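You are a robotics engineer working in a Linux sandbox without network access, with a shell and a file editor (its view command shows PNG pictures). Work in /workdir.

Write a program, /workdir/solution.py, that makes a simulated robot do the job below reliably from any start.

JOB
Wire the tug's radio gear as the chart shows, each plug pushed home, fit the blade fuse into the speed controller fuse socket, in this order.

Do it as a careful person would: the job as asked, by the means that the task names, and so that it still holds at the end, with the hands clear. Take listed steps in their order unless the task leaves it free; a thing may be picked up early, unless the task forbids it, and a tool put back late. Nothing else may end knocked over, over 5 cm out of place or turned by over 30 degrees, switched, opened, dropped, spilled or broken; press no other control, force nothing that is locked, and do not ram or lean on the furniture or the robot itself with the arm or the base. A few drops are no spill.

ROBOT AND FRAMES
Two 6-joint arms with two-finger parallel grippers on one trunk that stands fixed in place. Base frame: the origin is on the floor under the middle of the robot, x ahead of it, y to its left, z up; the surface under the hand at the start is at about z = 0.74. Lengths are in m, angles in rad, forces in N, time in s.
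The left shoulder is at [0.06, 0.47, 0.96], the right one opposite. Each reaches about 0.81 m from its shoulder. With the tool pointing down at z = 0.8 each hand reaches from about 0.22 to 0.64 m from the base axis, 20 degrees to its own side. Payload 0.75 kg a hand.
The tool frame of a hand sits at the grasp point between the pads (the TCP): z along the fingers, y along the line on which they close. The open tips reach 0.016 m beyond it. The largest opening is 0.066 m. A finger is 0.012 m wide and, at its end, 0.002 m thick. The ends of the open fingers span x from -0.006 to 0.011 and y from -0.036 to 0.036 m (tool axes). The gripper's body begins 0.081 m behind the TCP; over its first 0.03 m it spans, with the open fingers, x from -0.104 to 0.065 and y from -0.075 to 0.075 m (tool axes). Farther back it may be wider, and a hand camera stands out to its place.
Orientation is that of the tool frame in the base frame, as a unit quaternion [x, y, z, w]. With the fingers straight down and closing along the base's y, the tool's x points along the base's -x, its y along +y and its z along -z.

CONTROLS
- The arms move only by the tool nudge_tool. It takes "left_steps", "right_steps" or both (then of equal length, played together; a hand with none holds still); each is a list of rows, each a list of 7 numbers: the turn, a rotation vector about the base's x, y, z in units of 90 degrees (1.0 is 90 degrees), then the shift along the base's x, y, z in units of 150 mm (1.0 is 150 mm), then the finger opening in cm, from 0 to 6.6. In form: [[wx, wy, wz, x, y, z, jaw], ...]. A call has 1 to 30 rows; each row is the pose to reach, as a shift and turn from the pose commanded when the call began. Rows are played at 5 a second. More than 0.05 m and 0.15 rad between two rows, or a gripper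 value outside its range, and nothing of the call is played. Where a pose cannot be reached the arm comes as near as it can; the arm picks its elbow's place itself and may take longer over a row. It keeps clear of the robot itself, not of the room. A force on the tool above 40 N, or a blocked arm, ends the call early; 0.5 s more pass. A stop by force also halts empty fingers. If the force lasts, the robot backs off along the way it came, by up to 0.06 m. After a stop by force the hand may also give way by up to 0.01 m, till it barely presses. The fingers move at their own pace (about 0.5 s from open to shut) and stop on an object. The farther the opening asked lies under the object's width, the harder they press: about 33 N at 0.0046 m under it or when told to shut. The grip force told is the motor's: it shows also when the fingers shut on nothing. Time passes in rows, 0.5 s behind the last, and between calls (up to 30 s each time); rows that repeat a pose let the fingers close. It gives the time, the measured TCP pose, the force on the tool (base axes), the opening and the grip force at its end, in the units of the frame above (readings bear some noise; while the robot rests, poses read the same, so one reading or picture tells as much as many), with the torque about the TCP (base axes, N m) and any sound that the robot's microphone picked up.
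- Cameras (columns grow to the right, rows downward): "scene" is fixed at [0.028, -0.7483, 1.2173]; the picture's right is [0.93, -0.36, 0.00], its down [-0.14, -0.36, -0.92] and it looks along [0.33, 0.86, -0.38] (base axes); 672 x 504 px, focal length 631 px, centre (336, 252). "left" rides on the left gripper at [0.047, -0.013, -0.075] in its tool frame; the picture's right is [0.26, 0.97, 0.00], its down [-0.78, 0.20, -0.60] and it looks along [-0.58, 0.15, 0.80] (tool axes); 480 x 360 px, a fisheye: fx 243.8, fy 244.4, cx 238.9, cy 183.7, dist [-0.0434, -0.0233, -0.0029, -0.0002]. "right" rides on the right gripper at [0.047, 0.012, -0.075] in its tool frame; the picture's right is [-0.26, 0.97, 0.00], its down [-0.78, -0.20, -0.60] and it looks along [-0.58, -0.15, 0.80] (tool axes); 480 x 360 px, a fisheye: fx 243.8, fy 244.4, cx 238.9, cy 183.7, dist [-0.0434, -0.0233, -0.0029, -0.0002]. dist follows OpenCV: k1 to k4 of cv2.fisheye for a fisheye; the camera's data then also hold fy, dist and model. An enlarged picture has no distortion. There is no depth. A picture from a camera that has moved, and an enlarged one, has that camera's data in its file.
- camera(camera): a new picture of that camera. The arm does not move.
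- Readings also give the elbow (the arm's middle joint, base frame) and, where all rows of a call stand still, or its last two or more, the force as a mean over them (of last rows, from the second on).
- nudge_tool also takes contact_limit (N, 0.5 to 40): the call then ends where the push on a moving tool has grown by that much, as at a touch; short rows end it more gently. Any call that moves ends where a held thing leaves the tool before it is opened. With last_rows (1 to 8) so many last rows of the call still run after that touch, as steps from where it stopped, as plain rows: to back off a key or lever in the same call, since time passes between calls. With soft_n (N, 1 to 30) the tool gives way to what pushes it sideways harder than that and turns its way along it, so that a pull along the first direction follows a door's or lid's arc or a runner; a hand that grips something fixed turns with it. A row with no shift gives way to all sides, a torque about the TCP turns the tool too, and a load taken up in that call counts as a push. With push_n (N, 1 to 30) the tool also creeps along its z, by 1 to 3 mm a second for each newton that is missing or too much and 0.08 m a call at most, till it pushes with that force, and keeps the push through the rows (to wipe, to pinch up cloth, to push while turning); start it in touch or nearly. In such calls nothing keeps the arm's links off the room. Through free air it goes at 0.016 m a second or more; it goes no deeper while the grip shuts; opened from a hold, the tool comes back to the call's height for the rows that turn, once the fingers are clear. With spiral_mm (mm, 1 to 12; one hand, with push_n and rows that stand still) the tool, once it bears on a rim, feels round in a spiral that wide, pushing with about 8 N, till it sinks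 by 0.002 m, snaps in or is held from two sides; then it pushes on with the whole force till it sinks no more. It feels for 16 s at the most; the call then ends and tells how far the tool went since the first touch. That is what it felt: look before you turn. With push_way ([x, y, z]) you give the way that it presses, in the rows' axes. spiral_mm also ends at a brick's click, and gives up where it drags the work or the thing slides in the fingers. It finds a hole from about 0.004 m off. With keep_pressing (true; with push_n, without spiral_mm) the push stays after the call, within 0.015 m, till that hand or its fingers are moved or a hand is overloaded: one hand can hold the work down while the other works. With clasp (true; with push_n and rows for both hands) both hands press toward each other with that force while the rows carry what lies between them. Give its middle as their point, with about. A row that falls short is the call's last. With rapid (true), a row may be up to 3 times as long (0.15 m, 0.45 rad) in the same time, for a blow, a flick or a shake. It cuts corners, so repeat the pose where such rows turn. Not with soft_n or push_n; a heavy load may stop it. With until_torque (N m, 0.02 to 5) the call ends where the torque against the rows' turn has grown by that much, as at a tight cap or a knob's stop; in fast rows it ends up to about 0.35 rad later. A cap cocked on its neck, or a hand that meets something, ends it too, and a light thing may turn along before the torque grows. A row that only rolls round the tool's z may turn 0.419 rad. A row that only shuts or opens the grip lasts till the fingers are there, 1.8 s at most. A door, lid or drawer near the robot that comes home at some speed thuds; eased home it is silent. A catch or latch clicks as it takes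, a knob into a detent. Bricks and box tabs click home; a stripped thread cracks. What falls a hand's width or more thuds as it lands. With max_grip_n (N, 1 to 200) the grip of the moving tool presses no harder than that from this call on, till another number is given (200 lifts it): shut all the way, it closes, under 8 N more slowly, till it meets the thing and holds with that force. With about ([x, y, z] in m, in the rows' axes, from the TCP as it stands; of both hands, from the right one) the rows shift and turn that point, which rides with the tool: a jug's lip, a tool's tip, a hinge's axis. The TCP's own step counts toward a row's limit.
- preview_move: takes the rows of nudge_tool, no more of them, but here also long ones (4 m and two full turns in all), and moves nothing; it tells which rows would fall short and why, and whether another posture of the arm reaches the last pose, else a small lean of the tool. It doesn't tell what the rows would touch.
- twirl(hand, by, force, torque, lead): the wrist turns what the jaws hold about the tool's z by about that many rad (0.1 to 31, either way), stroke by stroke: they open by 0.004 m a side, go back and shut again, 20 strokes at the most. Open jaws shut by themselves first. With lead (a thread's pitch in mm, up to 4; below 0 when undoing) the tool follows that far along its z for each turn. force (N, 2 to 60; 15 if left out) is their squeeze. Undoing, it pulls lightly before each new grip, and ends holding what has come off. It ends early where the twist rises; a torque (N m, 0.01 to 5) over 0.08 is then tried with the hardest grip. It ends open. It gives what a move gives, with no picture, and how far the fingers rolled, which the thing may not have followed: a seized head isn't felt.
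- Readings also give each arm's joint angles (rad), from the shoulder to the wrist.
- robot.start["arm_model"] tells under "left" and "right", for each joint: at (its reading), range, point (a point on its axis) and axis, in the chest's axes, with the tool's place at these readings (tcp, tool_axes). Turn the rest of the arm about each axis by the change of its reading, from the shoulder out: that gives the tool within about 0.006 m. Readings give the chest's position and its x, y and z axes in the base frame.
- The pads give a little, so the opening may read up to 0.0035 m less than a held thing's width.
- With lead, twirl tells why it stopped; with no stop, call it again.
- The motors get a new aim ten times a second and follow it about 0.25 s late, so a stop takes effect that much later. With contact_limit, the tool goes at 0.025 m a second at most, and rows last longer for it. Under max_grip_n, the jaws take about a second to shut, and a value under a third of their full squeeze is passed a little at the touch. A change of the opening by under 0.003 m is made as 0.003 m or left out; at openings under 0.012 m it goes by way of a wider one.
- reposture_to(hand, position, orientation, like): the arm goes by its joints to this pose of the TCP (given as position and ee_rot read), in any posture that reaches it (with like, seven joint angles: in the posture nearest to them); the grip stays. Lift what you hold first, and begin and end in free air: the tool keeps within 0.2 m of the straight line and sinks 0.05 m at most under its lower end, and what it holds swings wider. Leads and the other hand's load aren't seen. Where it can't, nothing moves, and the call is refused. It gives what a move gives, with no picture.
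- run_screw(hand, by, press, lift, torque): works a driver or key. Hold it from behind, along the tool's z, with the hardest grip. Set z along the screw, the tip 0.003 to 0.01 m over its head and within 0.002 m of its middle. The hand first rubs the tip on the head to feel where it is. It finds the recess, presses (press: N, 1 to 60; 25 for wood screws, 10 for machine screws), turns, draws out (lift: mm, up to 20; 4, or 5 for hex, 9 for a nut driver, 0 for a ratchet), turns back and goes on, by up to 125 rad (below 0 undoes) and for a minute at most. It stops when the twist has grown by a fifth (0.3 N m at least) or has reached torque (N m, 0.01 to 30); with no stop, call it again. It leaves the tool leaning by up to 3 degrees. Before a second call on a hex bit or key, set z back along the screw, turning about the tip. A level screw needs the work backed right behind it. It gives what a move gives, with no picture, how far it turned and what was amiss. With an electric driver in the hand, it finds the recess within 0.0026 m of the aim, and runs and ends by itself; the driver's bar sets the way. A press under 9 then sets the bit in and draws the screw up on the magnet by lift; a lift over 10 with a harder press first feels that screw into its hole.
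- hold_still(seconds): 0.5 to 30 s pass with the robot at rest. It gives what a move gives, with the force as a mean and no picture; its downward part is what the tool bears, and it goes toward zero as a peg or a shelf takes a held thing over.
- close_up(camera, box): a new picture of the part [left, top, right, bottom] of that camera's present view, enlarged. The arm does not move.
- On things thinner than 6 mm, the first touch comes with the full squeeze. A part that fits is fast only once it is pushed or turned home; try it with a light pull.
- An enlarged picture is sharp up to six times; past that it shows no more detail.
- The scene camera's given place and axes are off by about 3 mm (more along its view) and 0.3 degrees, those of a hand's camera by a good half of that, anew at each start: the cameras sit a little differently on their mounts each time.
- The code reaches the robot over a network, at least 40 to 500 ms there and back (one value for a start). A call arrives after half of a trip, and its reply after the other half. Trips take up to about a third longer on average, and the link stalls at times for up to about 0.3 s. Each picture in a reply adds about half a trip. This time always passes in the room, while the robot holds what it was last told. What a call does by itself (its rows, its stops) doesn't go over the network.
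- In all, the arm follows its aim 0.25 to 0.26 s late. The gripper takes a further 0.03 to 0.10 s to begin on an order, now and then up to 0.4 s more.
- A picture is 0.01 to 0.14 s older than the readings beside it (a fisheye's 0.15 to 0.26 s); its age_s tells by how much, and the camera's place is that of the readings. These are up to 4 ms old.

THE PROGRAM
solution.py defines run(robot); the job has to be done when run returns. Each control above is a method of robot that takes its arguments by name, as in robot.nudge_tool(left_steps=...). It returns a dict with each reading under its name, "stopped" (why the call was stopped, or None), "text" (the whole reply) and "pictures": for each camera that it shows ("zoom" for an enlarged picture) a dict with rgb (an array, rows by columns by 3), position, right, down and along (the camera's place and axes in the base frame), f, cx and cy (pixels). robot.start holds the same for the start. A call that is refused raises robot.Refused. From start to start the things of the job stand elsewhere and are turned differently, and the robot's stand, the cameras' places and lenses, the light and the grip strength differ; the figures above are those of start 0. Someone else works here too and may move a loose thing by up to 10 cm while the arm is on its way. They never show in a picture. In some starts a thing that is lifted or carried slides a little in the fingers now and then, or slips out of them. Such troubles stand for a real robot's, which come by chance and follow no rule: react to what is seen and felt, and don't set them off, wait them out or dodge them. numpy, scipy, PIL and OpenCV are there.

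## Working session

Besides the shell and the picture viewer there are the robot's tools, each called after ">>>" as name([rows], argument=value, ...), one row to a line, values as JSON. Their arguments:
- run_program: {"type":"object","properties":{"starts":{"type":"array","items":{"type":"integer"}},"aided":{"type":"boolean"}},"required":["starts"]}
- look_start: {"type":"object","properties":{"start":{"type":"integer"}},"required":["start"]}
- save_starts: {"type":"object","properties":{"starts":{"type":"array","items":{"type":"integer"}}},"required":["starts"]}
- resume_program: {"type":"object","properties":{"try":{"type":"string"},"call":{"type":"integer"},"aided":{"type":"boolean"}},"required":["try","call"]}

Start 0 reads:
time_s: 0.0
left_position: [0.3088, 0.1747, 1.1103]
left_ee_rot: [-0.001, 1.0, 0.004, -0.003]
left_ft_force: [-0.7, 0.4, -0.1]
left_torque: [-0.03, 0.0, -0.01]
left_opening: 0.0659
left_gripper_force: 0.1
left_joint angles: [0.871, 0.117, 0.0, 1.255, 0.0, 1.78, 0.871]
left_elbow: [0.1211, 0.398, 1.2511]
right_position: [0.335, -0.1143, 0.995]
right_ee_rot: [0.001, 1.0, -0.003, -0.003]
right_ft_force: [-0.2, 0.2, 0.0]
right_torque: [-0.03, 0.01, -0.03]
right_opening: 0.0659
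right_gripper_force: 0.1
right_joint angles: [0.913, 0.328, 0.0, 1.344, 0.002, 1.48, 0.913]
right_elbow: [0.1539, -0.349, 1.225]
chest position: [0.0, -0.0, 0.9601]
chest axes: [[1.0, 0.0, 0.0], [0.0, 1.0, 0.0], [0.0, 0.0, 1.0]]
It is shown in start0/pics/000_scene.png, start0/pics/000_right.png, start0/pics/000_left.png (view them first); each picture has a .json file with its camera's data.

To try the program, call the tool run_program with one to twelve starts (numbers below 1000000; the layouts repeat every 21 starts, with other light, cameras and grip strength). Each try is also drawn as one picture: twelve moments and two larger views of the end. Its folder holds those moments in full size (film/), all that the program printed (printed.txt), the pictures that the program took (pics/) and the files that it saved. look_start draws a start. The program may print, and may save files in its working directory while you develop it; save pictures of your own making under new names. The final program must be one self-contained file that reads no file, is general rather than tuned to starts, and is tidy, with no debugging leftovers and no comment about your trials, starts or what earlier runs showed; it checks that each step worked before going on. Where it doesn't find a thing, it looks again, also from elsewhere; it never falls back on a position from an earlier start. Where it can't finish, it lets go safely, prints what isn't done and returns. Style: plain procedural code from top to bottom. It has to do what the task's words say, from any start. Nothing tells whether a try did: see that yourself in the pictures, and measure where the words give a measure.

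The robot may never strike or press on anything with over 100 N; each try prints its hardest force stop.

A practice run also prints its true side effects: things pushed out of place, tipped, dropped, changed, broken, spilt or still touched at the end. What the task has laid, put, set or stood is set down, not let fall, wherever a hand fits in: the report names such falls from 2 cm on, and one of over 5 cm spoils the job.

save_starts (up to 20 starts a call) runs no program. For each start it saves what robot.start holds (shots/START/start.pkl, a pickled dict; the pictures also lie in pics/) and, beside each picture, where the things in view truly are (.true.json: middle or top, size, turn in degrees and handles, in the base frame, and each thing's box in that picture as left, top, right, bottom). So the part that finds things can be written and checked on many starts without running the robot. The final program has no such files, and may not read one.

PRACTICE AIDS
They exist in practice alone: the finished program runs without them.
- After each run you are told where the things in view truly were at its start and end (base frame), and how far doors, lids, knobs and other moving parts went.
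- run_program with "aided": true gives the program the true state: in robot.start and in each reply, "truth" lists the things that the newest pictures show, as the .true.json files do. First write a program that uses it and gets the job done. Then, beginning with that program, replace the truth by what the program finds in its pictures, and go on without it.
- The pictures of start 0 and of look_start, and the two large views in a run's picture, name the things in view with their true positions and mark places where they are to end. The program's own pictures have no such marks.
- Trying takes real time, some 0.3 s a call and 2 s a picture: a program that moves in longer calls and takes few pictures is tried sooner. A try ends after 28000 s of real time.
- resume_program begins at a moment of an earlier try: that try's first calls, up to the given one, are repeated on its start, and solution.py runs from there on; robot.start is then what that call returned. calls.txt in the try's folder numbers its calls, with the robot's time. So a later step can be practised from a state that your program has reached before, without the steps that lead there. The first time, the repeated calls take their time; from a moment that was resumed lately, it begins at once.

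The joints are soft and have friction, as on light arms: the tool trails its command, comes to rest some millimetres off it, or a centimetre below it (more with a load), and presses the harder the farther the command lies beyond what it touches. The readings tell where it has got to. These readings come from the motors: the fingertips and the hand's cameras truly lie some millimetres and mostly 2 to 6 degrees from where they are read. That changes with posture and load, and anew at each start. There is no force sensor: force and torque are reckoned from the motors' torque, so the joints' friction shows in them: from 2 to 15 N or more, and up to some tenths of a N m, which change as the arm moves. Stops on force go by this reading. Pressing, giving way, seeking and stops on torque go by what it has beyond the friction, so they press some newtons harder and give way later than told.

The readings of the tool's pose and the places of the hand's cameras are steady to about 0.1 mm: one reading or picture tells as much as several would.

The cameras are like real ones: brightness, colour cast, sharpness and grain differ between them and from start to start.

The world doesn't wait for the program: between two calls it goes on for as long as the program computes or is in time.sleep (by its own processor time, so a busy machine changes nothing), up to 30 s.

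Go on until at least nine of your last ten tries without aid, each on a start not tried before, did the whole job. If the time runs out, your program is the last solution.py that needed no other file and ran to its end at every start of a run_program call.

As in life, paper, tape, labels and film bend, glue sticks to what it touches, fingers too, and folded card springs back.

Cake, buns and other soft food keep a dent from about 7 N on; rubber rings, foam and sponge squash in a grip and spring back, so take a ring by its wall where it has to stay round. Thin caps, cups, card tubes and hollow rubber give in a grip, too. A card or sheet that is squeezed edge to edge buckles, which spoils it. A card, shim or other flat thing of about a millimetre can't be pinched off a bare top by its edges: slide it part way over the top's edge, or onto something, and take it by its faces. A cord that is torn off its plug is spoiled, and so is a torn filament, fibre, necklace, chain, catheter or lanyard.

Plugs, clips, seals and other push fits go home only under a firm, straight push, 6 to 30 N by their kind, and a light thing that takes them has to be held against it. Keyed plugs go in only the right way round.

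```bash
cd /workdir && ls -laR . | head -50 && cat start0/pics/*.json | head -150; nproc; free -g; python3 -c "import cv2, numpy, scipy; print(cv2.__version__, numpy.__version__, scipy.__version__)"; pip list 2>/dev/null
```

```text
.:
total 16
drwxr-xr-x  4 agent agent 4096 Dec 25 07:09 .
drwxr-xr-x 22 root  root  4096 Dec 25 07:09 ..
drwxr-xr-x  2 agent agent 4096 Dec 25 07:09 pics
drwxr-xr-x  3 agent agent 4096 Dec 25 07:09 start0

./pics:
total 8
drwxr-xr-x 2 agent agent 4096 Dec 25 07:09 .
drwxr-xr-x 4 agent agent 4096 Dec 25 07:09 ..

./start0:
total 12
drwxr-xr-x 3 agent agent 4096 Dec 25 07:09 .
drwxr-xr-x 4 agent agent 4096 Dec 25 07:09 ..
drwxr-xr-x 2 agent agent 4096 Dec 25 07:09 pics

./start0/pics:
total 1008
drwxr-xr-x 2 agent agent   4096 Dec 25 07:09 .
drwxr-xr-x 3 agent agent   4096 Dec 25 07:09 ..
-rw-r--r-- 1 agent agent    275 Jan  1  1970 000_left.json
-rw-r--r-- 1 agent agent 256142 Jan  1  1970 000_left.png
-rw-r--r-- 1 agent agent    278 Jan  1  1970 000_right.json
-rw-r--r-- 1 agent agent 255868 Jan  1  1970 000_right.png
-rw-r--r-- 1 agent agent    196 Jan  1  1970 000_scene.json
-rw-r--r-- 1 agent agent 493481 Jan  1  1970 000_scene.png
{"position": [0.2623, 0.1615, 1.1861], "right": [-0.2585, 0.966, 0.0111], "down": [0.7792, 0.2017, 0.5934], "along": [0.571, 0.1619, -0.8049], "f": 243.8, "cx": 238.9, "cy": 183.7, "fy": 244.4, "dist": [-0.0434, -0.0233, -0.0029, -0.0002], "model": "fisheye", "age_s": 0.214}{"position": [0.2872, -0.1014, 1.0698], "right": [0.2562, 0.9666, -0.0087], "down": [0.78, -0.2014, 0.5925], "along": [0.5709, -0.1585, -0.8056], "f": 243.8, "cx": 238.9, "cy": 183.7, "fy": 244.4, "dist": [-0.0434, -0.0233, -0.0029, -0.0002], "model": "fisheye", "age_s": 0.191}{"position": [0.028, -0.7483, 1.2173], "right": [0.9339, -0.3576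, 0.0], "down": [-0.137, -0.3577, -0.9237], "along": [0.3303, 0.8627, -0.383], "f": 630.8, "cx": 336.0, "cy": 252.0, "age_s": 0.055}2
               total        used        free      shared  buff/cache   available
Mem:               3           0           3           0           0           3
Swap:              0           0           0
4.12.0 2.3.5 1.16.1
```

View /workdir/start0/pics/000_scene.png

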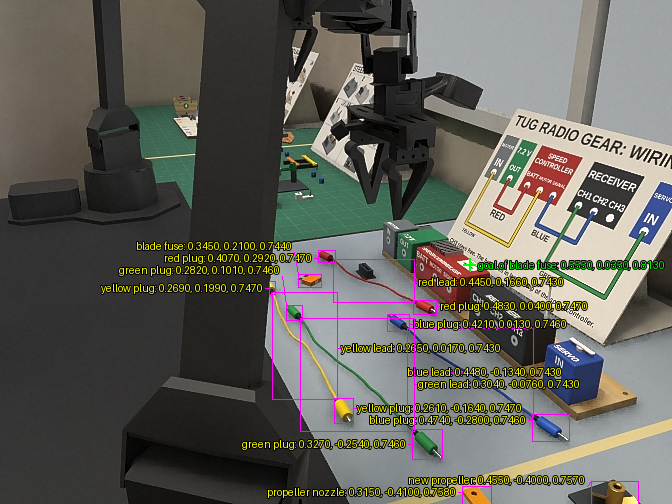

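View /workdir/start0/pics/000_right.png

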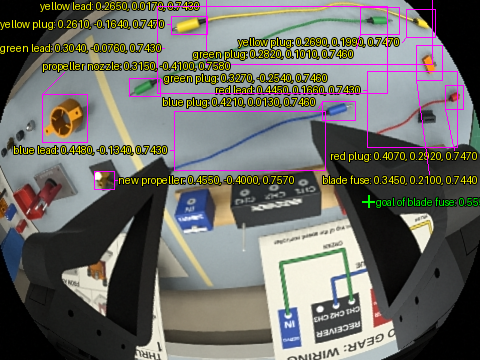

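View /workdir/start0/pics/000_left.png

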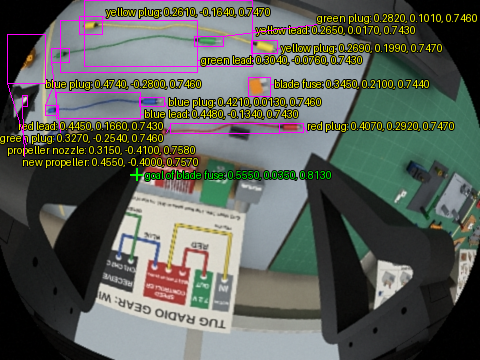

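>>> save_starts(starts=[0,1,2,3,4,5,6,7,8,9,10,11,12,13,14,15,16,17,18,19])

```text
shots/0: start.pkl, pics/000_scene.true.json, pics/000_right.true.json, pics/000_left.true.json
shots/1: start.pkl, pics/000_scene.true.json, pics/000_right.true.json, pics/000_left.true.json
shots/2: start.pkl, pics/000_scene.true.json, pics/000_right.true.json, pics/000_left.true.json
shots/3: start.pkl, pics/000_scene.true.json, pics/000_right.true.json, pics/000_left.true.json
shots/4: start.pkl, pics/000_scene.true.json, pics/000_right.true.json, pics/000_left.true.json
shots/5: start.pkl, pics/000_scene.true.json, pics/000_right.true.json, pics/000_left.true.json
shots/6: start.pkl, pics/000_scene.true.json, pics/000_right.true.json, pics/000_left.true.json
shots/7: start.pkl, pics/000_scene.true.json, pics/000_right.true.json, pics/000_left.true.json
shots/8: start.pkl, pics/000_scene.true.json, pics/000_right.true.json, pics/000_left.true.json
shots/9: start.pkl, pics/000_scene.true.json, pics/000_right.true.json, pics/000_left.true.json
shots/10: start.pkl, pics/000_scene.true.json, pics/000_right.true.json, pics/000_left.true.json
shots/11: start.pkl, pics/000_scene.true.json, pics/000_right.true.json, pics/000_left.true.json
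shots/12: start.pkl, pics/000_scene.true.json, pics/000_right.true.json, pics/000_left.true.json
shots/13: start.pkl, pics/000_scene.true.json, pics/000_right.true.json, pics/000_left.true.json
shots/14: start.pkl, pics/000_scene.true.json, pics/000_right.true.json, pics/000_left.true.json
shots/15: start.pkl, pics/000_scene.true.json, pics/000_right.true.json, pics/000_left.true.json
shots/16: start.pkl, pics/000_scene.true.json, pics/000_right.true.json, pics/000_left.true.json
shots/17: start.pkl, pics/000_scene.true.json, pics/000_right.true.json, pics/000_left.true.json
shots/18: start.pkl, pics/000_scene.true.json, pics/000_right.true.json, pics/000_left.true.json
shots/19: start.pkl, pics/000_scene.true.json, pics/000_right.true.json, pics/000_left.true.json
```

>>> save_starts(starts=[20,21,22,23])

```text
shots/20: start.pkl, pics/000_scene.true.json, pics/000_right.true.json, pics/000_left.true.json
shots/21: start.pkl, pics/000_scene.true.json, pics/000_right.true.json, pics/000_left.true.json
shots/22: start.pkl, pics/000_scene.true.json, pics/000_right.true.json, pics/000_left.true.json
shots/23: start.pkl, pics/000_scene.true.json, pics/000_right.true.json, pics/000_left.true.json
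```

View /workdir/shots/0/pics/000_scene.png

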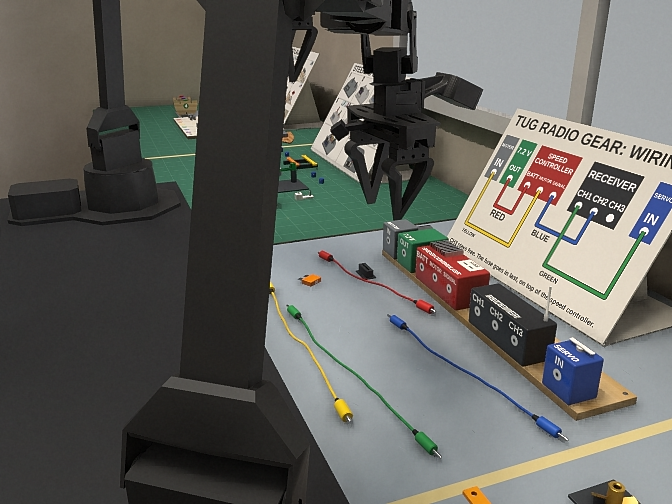

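```bash
cd /workdir && mkdir -p tmp && python3 -c "
import cv2, numpy as np
for k in range(4):
    ims=[cv2.imread(f'shots/{i}/pics/000_scene.png') for i in range(k*6,k*6+6)]
    for i,im in enumerate(ims): cv2.putText(im,str(k*6+i),(10,30),0,1,(0,255,255),2)
    m=np.vstack([np.hstack(ims[:3]),np.hstack(ims[3:])])
    cv2.imwrite(f'tmp/scenes{k}.png',m)
"
```

```text
(no output)
```

View /workdir/tmp/scenes0.png

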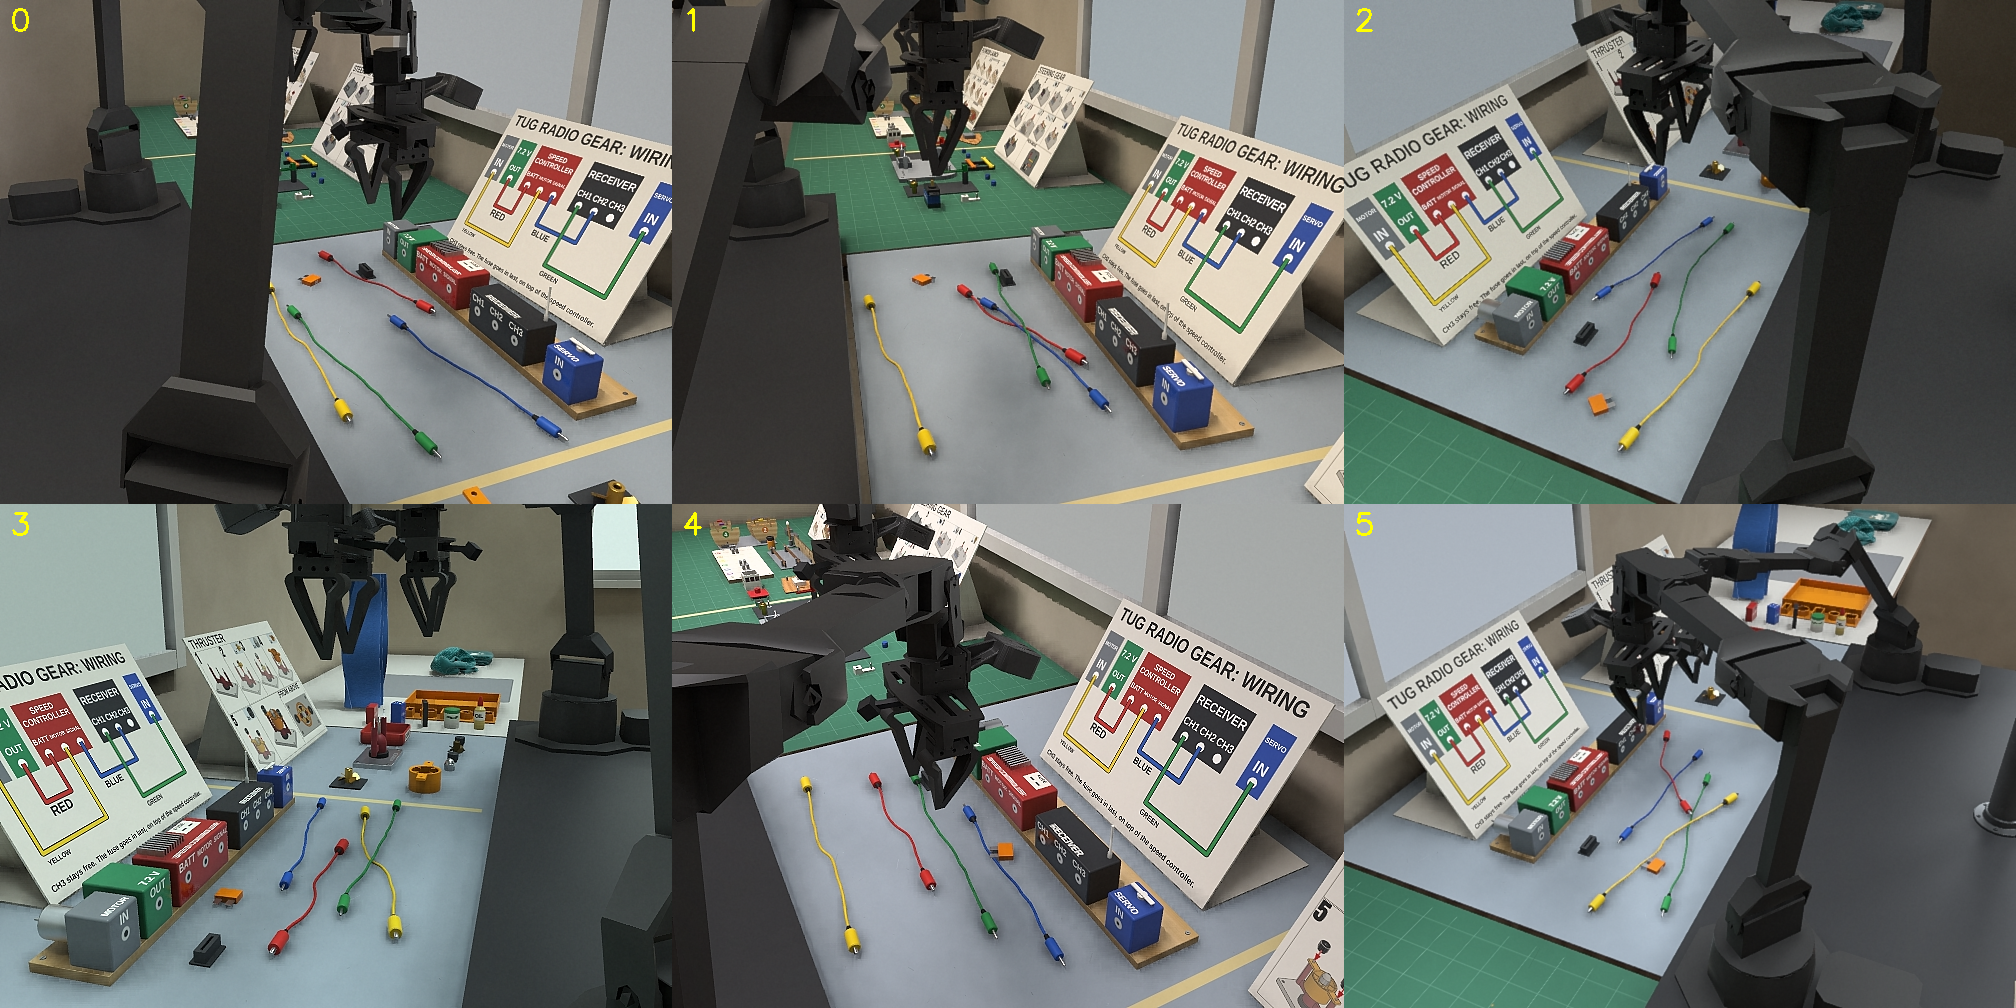

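View /workdir/tmp/scenes1.png

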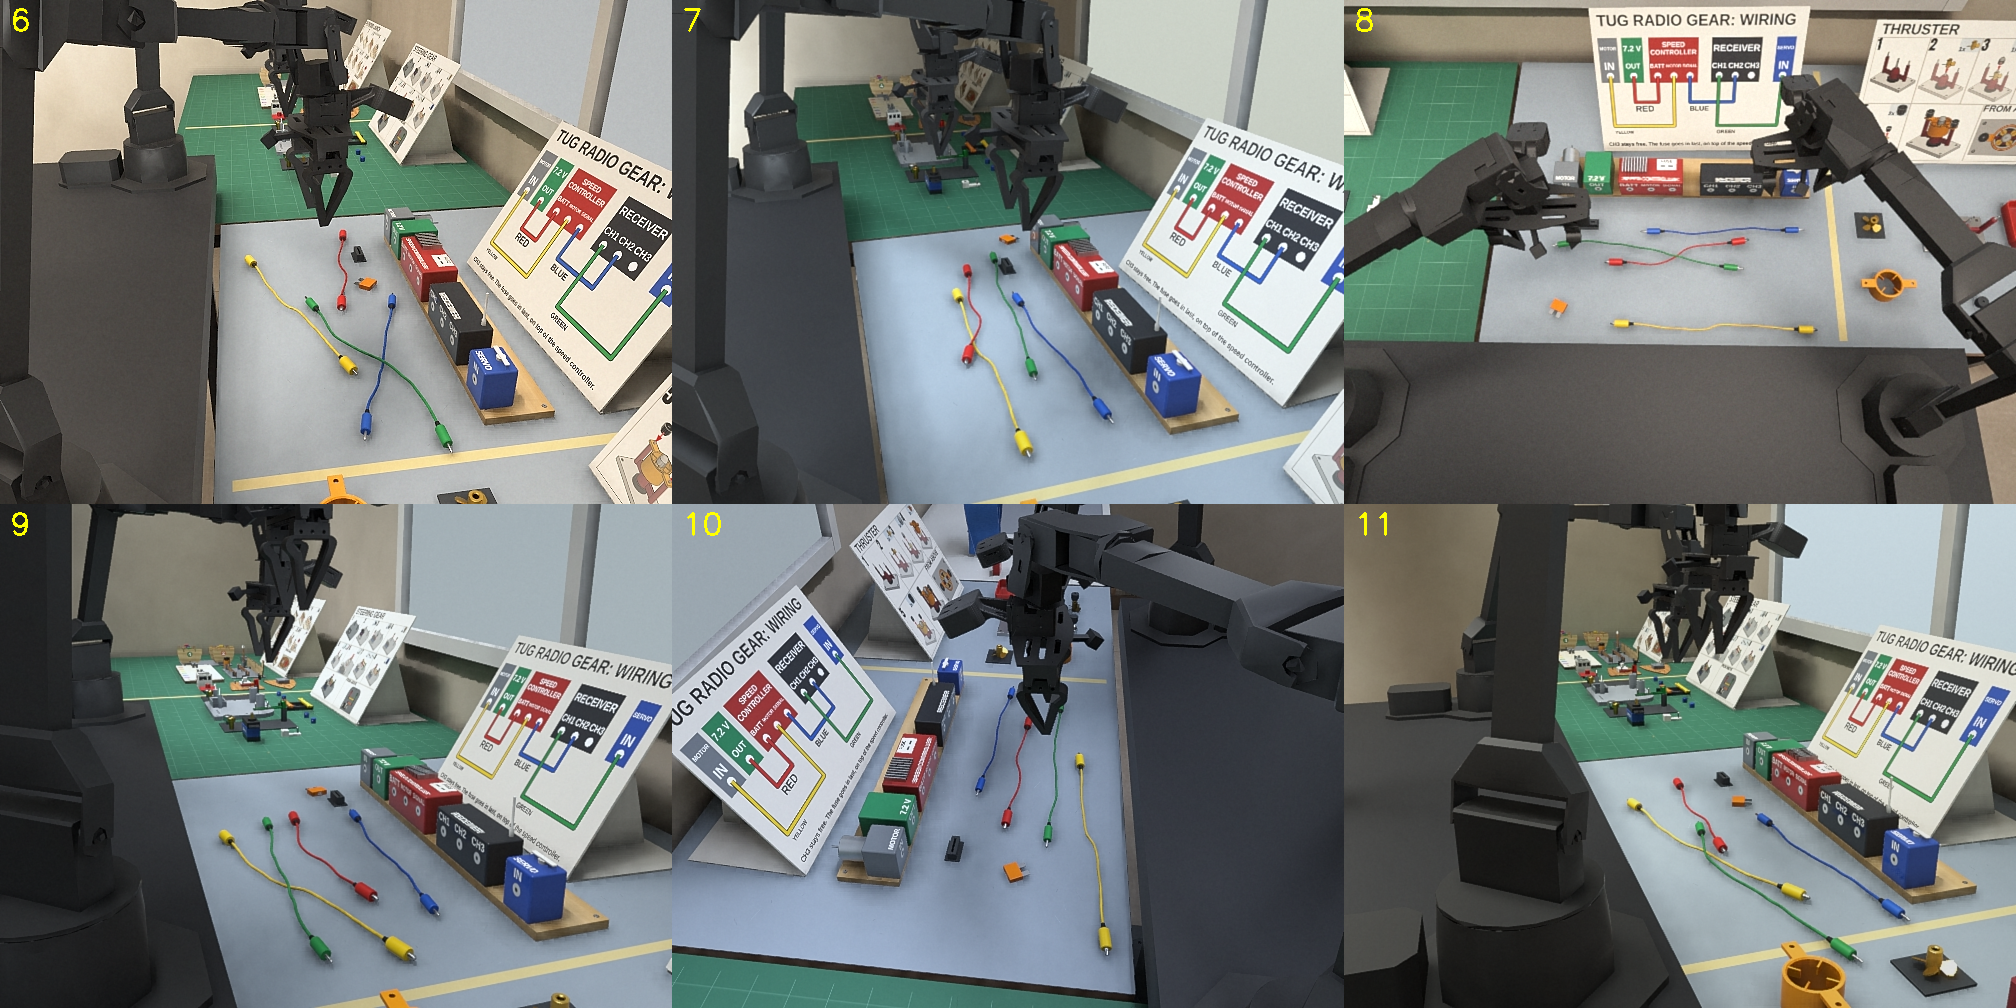

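View /workdir/tmp/scenes2.png

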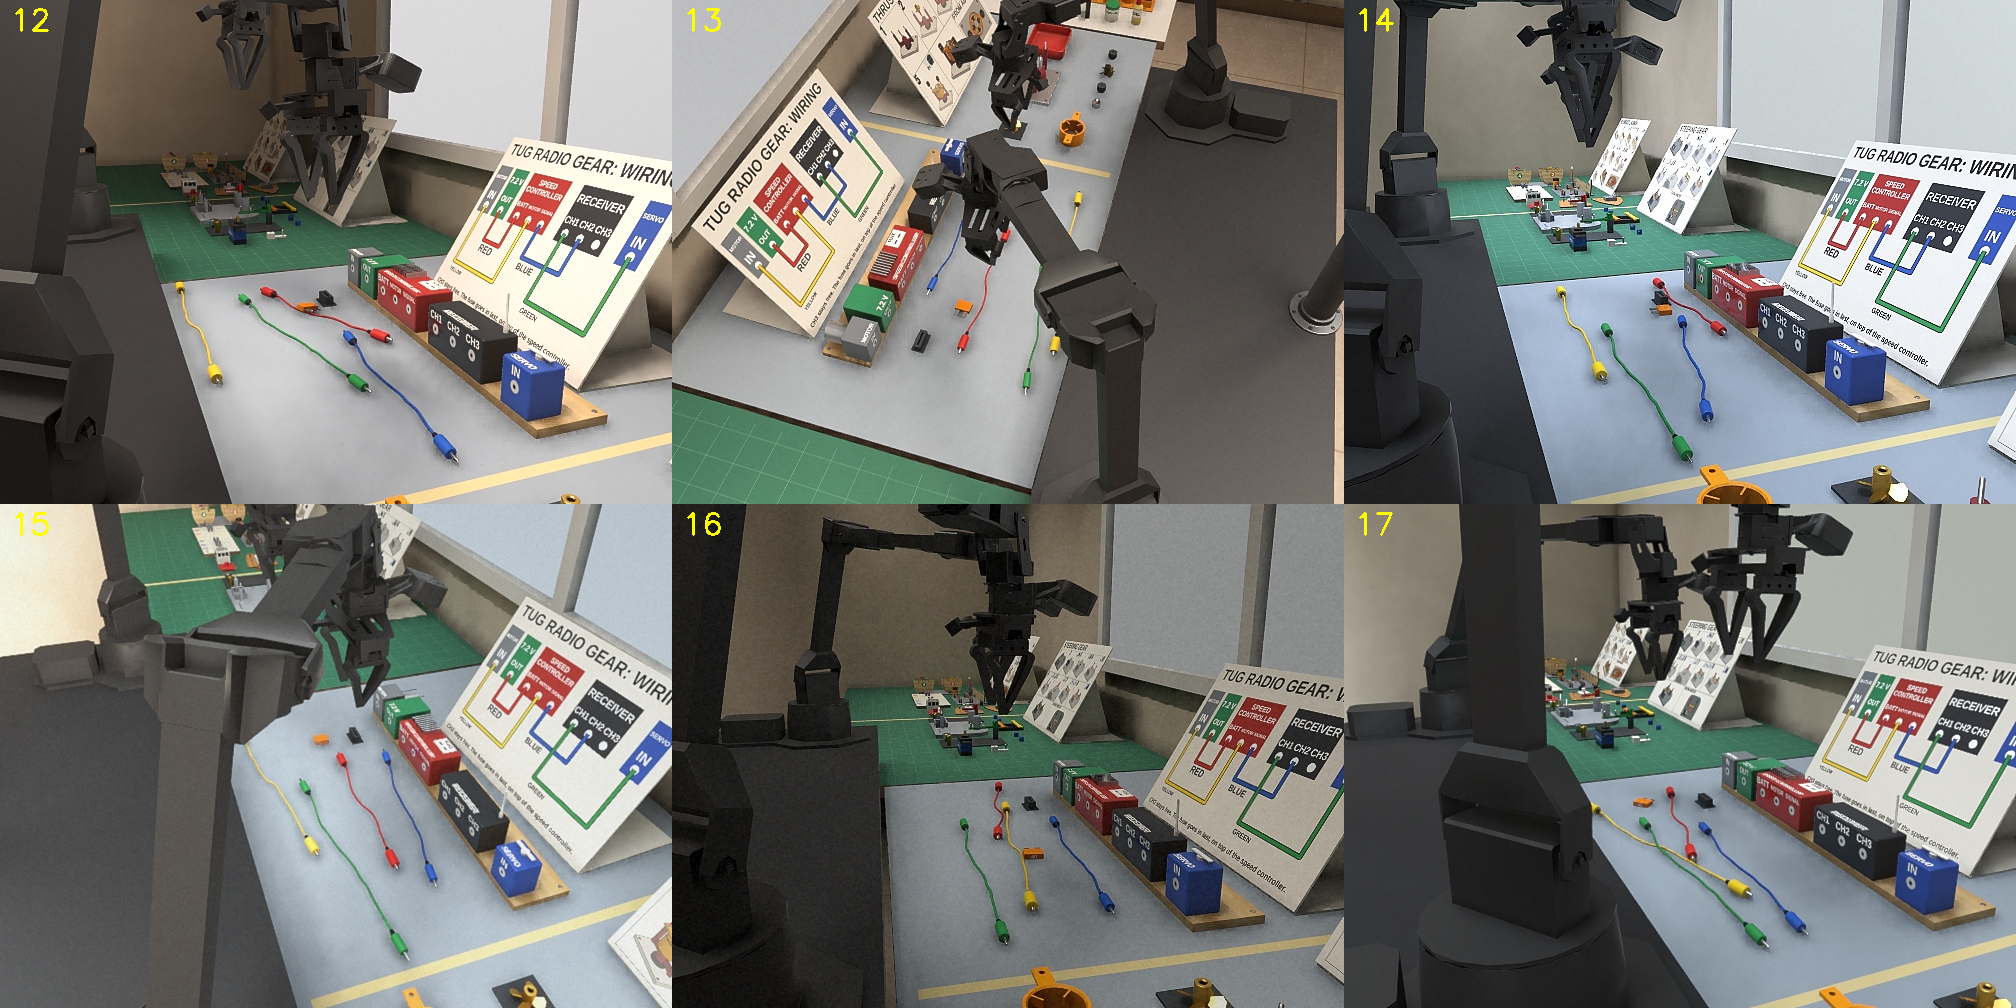

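View /workdir/tmp/scenes3.png

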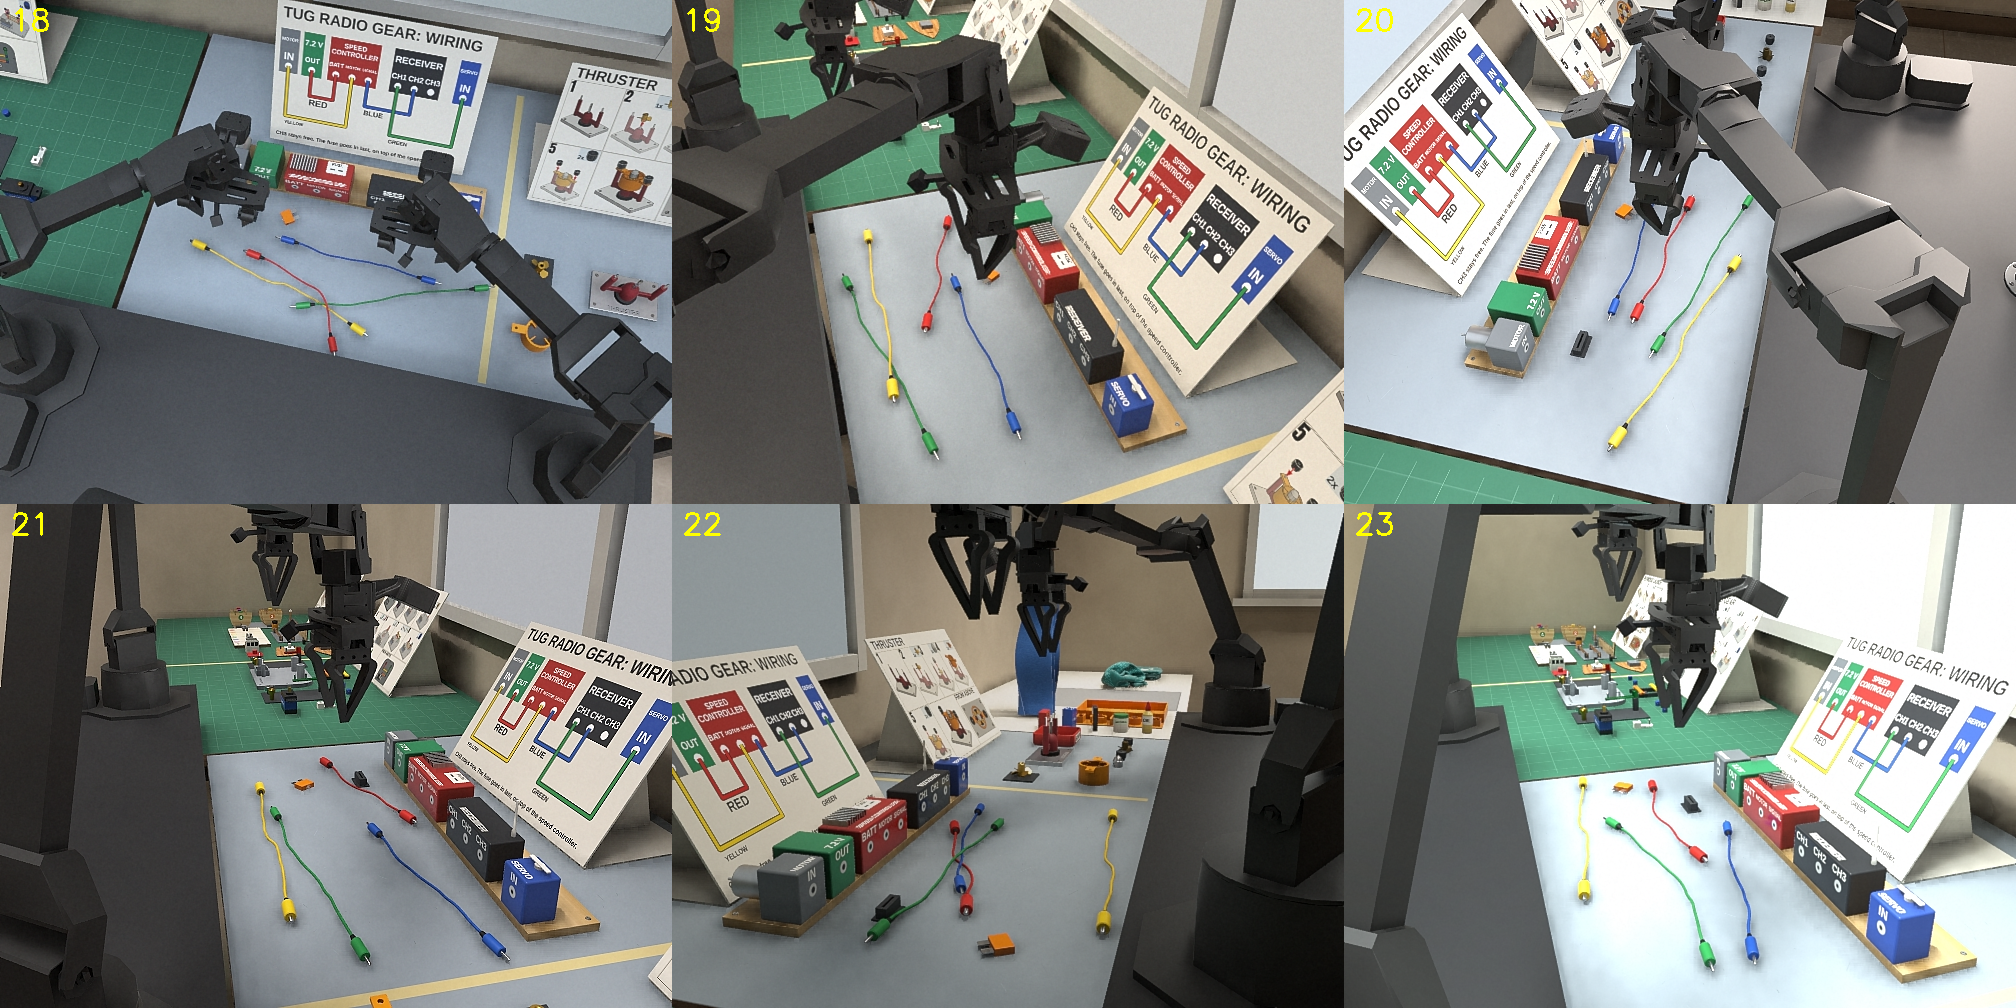

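```bash
cd /workdir && python3 -c "
import json,pickle,numpy as np
for s in range(24):
    T={}
    d=pickle.load(open(f'shots/{s}/start.pkl','rb'))
    for c in ['scene','left','right']:
        for t in json.load(open(f'shots/{s}/pics/000_{c}.true.json'))['things']:
            T[(t['name'],tuple(t['centre']))]=t
    print(s,'cam',d['pictures']['scene']['position'].round(2),'sh',d['arm_model']['left']['point'][1],d['arm_model']['right']['point'][1],d['chest position'],d['left_position'],d['right_position'])
    print('   ',' '.join(f\"{k[0][0] if 'plug' in k[0] else 'F'}({k[1][0]:.3f},{k[1][1]:.3f},{k[1][2]:.3f};{t['yaw']:.0f})\" for k,t in sorted(T.items()) if 'plug' in k[0] or 'fuse' in k[0]))
    if s==0: print(set(k[0] for k in T))
"
```

```text
0 cam [ 0.03 -0.75  1.22] sh [0.06, 0.47, 0.0] [0.06, -0.47, 0.0] [0.0, -0.0, 0.9601] [0.3088, 0.1747, 1.1103] [0.335, -0.1143, 0.995]
    F(0.345,0.210,0.744;31) b(0.421,0.013,0.746;-169) b(0.474,-0.280,0.746;10) g(0.282,0.101,0.746;7) g(0.327,-0.254,0.746;-172) r(0.407,0.292,0.747;14) r(0.483,0.040,0.747;-3) y(0.261,-0.164,0.747;-5) y(0.269,0.199,0.747;-8)
{'yellow lead', 'red lead', 'blue plug', 'propeller nozzle', 'new propeller', 'yellow plug', 'green plug', 'blade fuse', 'blue lead', 'red plug', 'green lead'}
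1 cam [ 0.18 -0.66  1.21] sh [0.06, 0.47, 0.0] [0.06, -0.47, 0.0] [-0.0, -0.0002, 0.96] [0.3207, 0.32, 1.0974] [0.2901, -0.0038, 1.0487]
    F(0.313,0.340,0.744;-58) b(0.395,0.216,0.746;26) b(0.466,-0.073,0.746;-172) g(0.415,-0.009,0.746;177) g(0.439,0.348,0.746;-3) r(0.369,0.267,0.747;-160) r(0.472,0.026,0.747;22) y(0.214,0.268,0.747;-1) y(0.251,-0.094,0.747;2)
2 cam [0.05 0.74 1.39] sh [0.06, 0.47, 0.0] [0.06, -0.47, 0.0] [0.0002, 0.0, 0.9601] [0.2989, 0.1908, 1.1047] [0.2794, -0.078, 1.0738]
    F(0.357,0.309,0.744;138) b(0.391,-0.185,0.746;-17) b(0.476,0.101,0.746;164) g(0.312,0.170,0.746;-158) g(0.342,-0.180,0.746;-8) r(0.406,0.034,0.747;-167) r(0.410,0.295,0.747;-9) y(0.237,-0.012,0.747;-13) y(0.295,0.347,0.747;-16)
3 cam [0.15 0.77 1.14] sh [0.06, 0.47, 0.0] [0.06, -0.47, 0.0] [0.0, 0.0001, 0.9601] [0.3227, 0.1467, 1.0671] [0.2741, -0.0947, 1.0659]
    F(0.481,0.084,0.744;2) b(0.426,0.025,0.746;-171) b(0.468,-0.270,0.746;8) g(0.340,0.065,0.746;7) g(0.344,-0.293,0.746;-175) r(0.384,0.166,0.747;-2) r(0.386,-0.097,0.747;-19) y(0.271,0.102,0.747;14) y(0.385,-0.239,0.747;-166)
4 cam [ 0.13 -0.69  1.38] sh [0.06, 0.47, 0.0] [0.06, -0.47, 0.0] [-0.0002, 0.0002, 0.9601] [0.3326, 0.1224, 1.0532] [0.3242, -0.1429, 0.9951]
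    F(0.473,-0.015,0.744;65) b(0.445,-0.209,0.746;-5) b(0.470,0.088,0.746;176) g(0.395,-0.134,0.746;175) g(0.432,0.222,0.746;-7) r(0.357,-0.023,0.747;-23) r(0.371,0.240,0.747;-6) y(0.235,-0.081,0.747;-9) y(0.267,0.281,0.747;-12)
5 cam [-0.08  1.04  1.57] sh [0.06, 0.47, 0.0] [0.06, -0.47, 0.0] [0.0, 0.0001, 0.9599] [0.315, 0.2755, 1.0833] [0.3529, -0.0262, 0.9927]
    F(0.323,0.246,0.744;-97) b(0.384,-0.101,0.746;-4) b(0.404,0.196,0.746;177) g(0.262,0.325,0.746;11) g(0.333,-0.025,0.746;-169) r(0.334,0.078,0.747;48) r(0.476,-0.140,0.747;-160) y(0.265,0.019,0.747;-21) y(0.367,0.367,0.747;175)
6 cam [ 0.24 -0.81  1.27] sh [0.06, 0.47, 0.0] [0.06, -0.47, 0.0] [-0.0001, 0.0001, 0.96] [0.3204, 0.1519, 1.056] [0.3274, -0.1338, 0.995]
    F(0.441,0.093,0.744;50) b(0.370,-0.256,0.746;-15) b(0.473,0.024,0.746;165) g(0.339,0.037,0.746;17) g(0.459,-0.292,0.746;-177) r(0.388,0.030,0.747;-30) r(0.434,0.289,0.747;-13) y(0.244,0.204,0.747;12) y(0.369,-0.137,0.747;16)
7 cam [ 0.17 -0.84  1.25] sh [0.06, 0.47, 0.0] [0.06, -0.47, 0.0] [0.0001, 0.0, 0.9602] [0.3297, 0.1291, 0.995] [0.3737, -0.1874, 0.9947]
    F(0.490,0.273,0.744;-67) b(0.434,0.029,0.746;-175) b(0.456,-0.268,0.746;4) g(0.398,-0.161,0.746;174) g(0.436,0.195,0.746;-7) r(0.321,-0.106,0.748;161) r(0.377,0.150,0.748;-8) y(0.342,0.065,0.747;-179) y(0.344,-0.298,0.747;0)
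8 cam [ 0.01 -0.11  1.73] sh [0.06, 0.47, 0.0] [0.06, -0.47, 0.0] [0.0002, -0.0, 0.9599] [0.2768, 0.0881, 1.0731] [0.3909, -0.2725, 1.0347]
    F(0.263,0.150,0.744;66) b(0.434,-0.036,0.746;-178) b(0.440,-0.334,0.746;1) g(0.355,-0.202,0.746;-7) g(0.403,0.151,0.746;-169) r(0.363,0.038,0.747;-175) r(0.412,-0.217,0.747;7) y(0.226,-0.345,0.747;-5) y(0.234,0.018,0.747;-8)
9 cam [ 0.12 -0.92  1.12] sh [0.06, 0.47, 0.0] [0.06, -0.47, 0.0] [-0.0001, -0.0001, 0.9601] [0.3361, 0.1115, 0.9949] [0.3112, -0.1695, 1.0909]
    F(0.429,0.159,0.744;13) b(0.440,-0.278,0.746;-3) b(0.452,0.020,0.746;178) g(0.293,-0.332,0.746;-172) g(0.315,0.025,0.746;-3) r(0.358,0.032,0.747;-6) r(0.379,-0.229,0.747;-163) y(0.247,-0.016,0.747;-168) y(0.369,-0.355,0.747;19)
10 cam [0.3  0.7  1.41] sh [0.06, 0.47, 0.0] [0.06, -0.47, 0.0] [0.0, 0.0, 0.9598] [0.3196, 0.1532, 1.0264] [0.3303, -0.1259, 0.9943]
    F(0.350,0.180,0.744;117) b(0.410,-0.293,0.746;-5) b(0.432,0.004,0.746;176) g(0.302,-0.253,0.746;180) g(0.308,0.105,0.746;-2) r(0.364,-0.186,0.747;-22) r(0.377,0.077,0.747;-5) y(0.222,0.282,0.747;-1) y(0.261,-0.080,0.747;2)
11 cam [ 0.05 -0.94  1.16] sh [0.06, 0.47, 0.0] [0.06, -0.47, 0.0] [0.0001, 0.0001, 0.9599] [0.3418, 0.0922, 0.9941] [0.3252, -0.1408, 1.0455]
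    F(0.444,0.044,0.744;-113) b(0.447,-0.042,0.746;-172) b(0.485,-0.338,0.746;7) g(0.341,-0.046,0.747;-9) g(0.387,-0.394,0.746;-165) r(0.349,-0.112,0.747;-20) r(0.365,0.151,0.747;-7) y(0.268,0.076,0.747;15) y(0.390,-0.266,0.747;-150)
12 cam [ 0.12 -0.76  1.1 ] sh [0.06, 0.47, 0.0] [0.06, -0.47, 0.0] [0.0, -0.0002, 0.9601] [0.3141, 0.164, 1.1048] [0.3354, -0.1122, 0.994]
    F(0.410,0.168,0.747;-165) b(0.416,-0.265,0.746;-3) b(0.427,0.033,0.746;178) g(0.321,0.246,0.746;10) g(0.387,-0.106,0.746;-169) r(0.367,0.264,0.747;20) r(0.470,0.021,0.747;-52) y(0.226,-0.022,0.747;-4) y(0.227,0.341,0.747;-7)
13 cam [0.11 0.78 1.83] sh [0.06, 0.47, 0.0] [0.06, -0.47, 0.0] [-0.0001, -0.0001, 0.9598] [0.3277, 0.1337, 0.9951] [0.3812, -0.1713, 0.9949]
    F(0.400,0.111,0.744;-2) b(0.464,-0.221,0.746;-3) b(0.475,0.076,0.746;178) g(0.243,0.223,0.746;8) g(0.297,-0.131,0.746;-171) r(0.375,-0.082,0.747;-20) r(0.375,0.181,0.747;-3) y(0.215,0.138,0.747;-1) y(0.256,-0.223,0.747;3)
14 cam [ 0.13 -0.81  1.07] sh [0.06, 0.47, 0.0] [0.06, -0.47, 0.0] [-0.0001, 0.0001, 0.9599] [0.3205, 0.1511, 1.0285] [0.2719, -0.0999, 1.0625]
    F(0.432,0.149,0.744;82) b(0.372,-0.207,0.746;-15) b(0.446,0.081,0.746;166) g(0.322,-0.274,0.746;179) g(0.329,0.084,0.746;-2) r(0.474,0.294,0.747;-1) r(0.484,0.031,0.747;-17) y(0.285,-0.065,0.747;-5) y(0.297,0.298,0.747;-9)
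15 cam [ 0.11 -0.68  1.4 ] sh [0.06, 0.47, 0.0] [0.06, -0.47, 0.0] [-0.0002, -0.0001, 0.9599] [0.2987, 0.1907, 1.0882] [0.3443, -0.0831, 1.0361]
    F(0.382,0.207,0.744;172) b(0.435,-0.180,0.746;-10) b(0.483,0.114,0.746;171) g(0.310,0.078,0.746;4) g(0.340,-0.279,0.746;-175) r(0.391,-0.132,0.747;-21) r(0.399,0.131,0.747;-4) y(0.232,0.293,0.747;1) y(0.280,-0.067,0.747;4)
16 cam [ 0.18 -0.82  1.09] sh [0.06, 0.47, 0.0] [0.06, -0.47, 0.0] [-0.0001, 0.0, 0.96] [0.3806, 0.1733, 0.9945] [0.3304, -0.1266, 0.9948]
    F(0.398,-0.019,0.744;-8) b(0.445,-0.198,0.746;-5) b(0.467,0.099,0.746;176) g(0.305,-0.238,0.746;179) g(0.314,0.120,0.746;-2) r(0.361,0.064,0.747;-32) r(0.415,0.322,0.747;-14) y(0.354,-0.175,0.747;-11) y(0.400,0.186,0.747;-15)
17 cam [ 0.02 -0.84  1.12] sh [0.06, 0.47, 0.0] [0.06, -0.47, 0.0] [-0.0001, -0.0, 0.9599] [0.3474, 0.0669, 0.9936] [0.3461, -0.2353, 1.0528]
    F(0.351,0.142,0.744;-48) b(0.378,-0.310,0.746;-4) b(0.398,-0.013,0.746;177) g(0.317,0.041,0.746;-1) g(0.324,-0.316,0.746;-178) r(0.342,-0.090,0.747;-32) r(0.409,0.165,0.747;-18) y(0.257,0.135,0.747;14) y(0.355,-0.214,0.747;-32)
18 cam [-0.11 -0.1   2.04] sh [0.06, 0.47, 0.0] [0.06, -0.47, 0.0] [-0.0001, 0.0, 0.96] [0.3143, 0.1634, 1.0359] [0.3226, -0.146, 1.0314]
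    F(0.465,0.113,0.744;-145) b(0.386,-0.190,0.746;-11) b(0.411,0.107,0.746;-13) g(0.281,0.045,0.747;17) g(0.392,-0.295,0.746;-161) r(0.217,-0.030,0.747;-66) r(0.365,0.164,0.748;170) y(0.258,-0.071,0.747;-23) y(0.362,0.277,0.747;166)
19 cam [ 0.23 -0.7   1.44] sh [0.06, 0.47, 0.0] [0.06, -0.47, 0.0] [0.0001, 0.0, 0.9599] [0.2614, 0.1257, 1.0843] [0.3609, -0.212, 1.0352]
    F(0.453,0.058,0.744;119) b(0.397,-0.242,0.746;-1) b(0.397,0.056,0.746;-179) g(0.224,0.116,0.746;9) g(0.284,-0.236,0.746;-170) r(0.330,-0.019,0.747;-41) r(0.427,0.226,0.747;-24) y(0.255,-0.133,0.747;-4) y(0.277,0.230,0.748;177)
20 cam [0.17 0.7  1.59] sh [0.06, 0.47, 0.0] [0.06, -0.47, 0.0] [-0.0, -0.0001, 0.9599] [0.3097, 0.1715, 1.0525] [0.3336, -0.1185, 0.9942]
    F(0.462,-0.094,0.744;68) b(0.417,-0.176,0.746;-1) b(0.421,0.122,0.746;180) g(0.247,-0.172,0.746;167) g(0.334,0.175,0.746;-15) r(0.353,-0.140,0.747;-26) r(0.381,0.122,0.747;-9) y(0.245,-0.013,0.747;-20) y(0.350,0.335,0.747;-24)
21 cam [ 0.17 -0.8   1.2 ] sh [0.06, 0.47, 0.0] [0.06, -0.47, 0.0] [-0.0002, -0.0001, 0.96] [0.3063, 0.1796, 1.0804] [0.3336, -0.1182, 0.9942]
    F(0.345,0.210,0.744;31) b(0.421,0.013,0.746;-169) b(0.474,-0.280,0.746;10) g(0.282,0.101,0.746;7) g(0.327,-0.254,0.746;-172) r(0.407,0.292,0.747;14) r(0.483,0.040,0.747;-3) y(0.261,-0.164,0.747;-5) y(0.269,0.199,0.747;-8)
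22 cam [0.13 0.93 1.09] sh [0.06, 0.47, 0.0] [0.06, -0.47, 0.0] [0.0001, 0.0, 0.96] [0.3369, 0.3111, 1.0835] [0.3521, -0.0374, 1.0201]
    F(0.313,0.340,0.744;-58) b(0.395,0.216,0.746;26) b(0.466,-0.073,0.746;-172) g(0.415,-0.009,0.746;177) g(0.439,0.348,0.746;-3) r(0.369,0.267,0.747;-160) r(0.472,0.026,0.747;22) y(0.214,0.268,0.747;-1) y(0.251,-0.094,0.747;2)
23 cam [ 0.14 -0.71  1.17] sh [0.06, 0.47, 0.0] [0.06, -0.47, 0.0] [0.0001, 0.0, 0.9599] [0.3443, 0.2383, 1.0962] [0.3467, -0.0712, 0.9943]
    F(0.357,0.309,0.744;138) b(0.391,-0.185,0.746;-17) b(0.476,0.101,0.746;164) g(0.312,0.170,0.746;-158) g(0.342,-0.180,0.746;-8) r(0.406,0.034,0.747;-167) r(0.410,0.295,0.747;-9) y(0.237,-0.012,0.747;-13) y(0.295,0.347,0.747;-16)
```

```bash
cd /workdir && cat > solution.py <<'EOF'
import numpy as np, time, os, sys, pickle
from scipy.spatial.transform import Rotation as Rot
DOWN = Rot.from_quat([0,1,0,0])
def run(robot):
    print(os.getcwd(), os.listdir('.'), sys.version, [a for a in dir(robot) if not a.startswith('_')])
    st = robot.start
    cmd = {h:[np.array(st[h+'_position']), Rot.from_quat(st[h+'_ee_rot'])] for h in ('left','right')}
    def move(h,p,R,jaw=6.6,step=0.03,**kw):
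        p0,R0 = cmd[h]
        d=np.array(p)-p0; w=(R*R0.inv()).as_rotvec()
        n=int(max(1,np.ceil(np.linalg.norm(d)/step),np.ceil(np.linalg.norm(w)/0.12)))
        rows=[list(w*(i+1)/n/(np.pi/2))+list(d*(i+1)/n/0.15)+[jaw] for i in range(n)]
        t=time.time()
        r=robot.nudge_tool(**{h+'_steps':rows},**kw)
        cmd[h]=[np.array(p),R]
        print('MOVE',h,np.round(p,4),n,'real',round(time.time()-t,2), list(r['pictures']))
        return r
    r=robot.close_up(camera='scene',box=[380,210,500,300]); print(r['text']); print({k:v for k,v in r['pictures']['zoom'].items() if k!='rgb'}, r['pictures']['zoom']['rgb'].shape)
    robot.close_up(camera='scene',box=[280,235,392,319])
    robot.close_up(camera='scene',box=[460,280,640,415])
    r=move('right',[0.42,-0.08,0.86],DOWN); print(r['text']); print({k:v for k,v in r.items() if k not in('text','pictures')})
    r=robot.camera(camera='right'); print(r['text'])
    r=robot.close_up(camera='right',box=[160,90,320,210]); print(r['text']); print({k:v for k,v in r['pictures']['zoom'].items() if k!='rgb'}, r['pictures']['zoom']['rgb'].shape)
    r=robot.close_up(camera='right',box=[60,20,420,340]); print({k:v for k,v in r['pictures']['zoom'].items() if k!='rgb'}, r['pictures']['zoom']['rgb'].shape)
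    r=move('right',[0.48,-0.08,0.80],DOWN,jaw=1.5); print(r['text'])
    r=robot.camera(camera='right')
    r=robot.close_up(camera='right',box=[160,90,320,210])
    r=robot.hold_still(seconds=0.5); print(r['text'])
    r=move('right',[0.38,-0.25,0.95],DOWN)
    r=move('left',[0.50,0.06,0.88],DOWN)
    r=robot.camera(camera='left')
    r=robot.close_up(camera='left',box=[160,90,320,210])
    r=move('left',[0.36,0.2,0.82],DOWN)
    r=robot.camera(camera='left')
    r=robot.close_up(camera='left',box=[120,40,360,220])
    r=robot.preview_move(left_steps=[[0,0,0,3,0,0,6.6]]); print(r)
EOF
```

```text
(no output)
```

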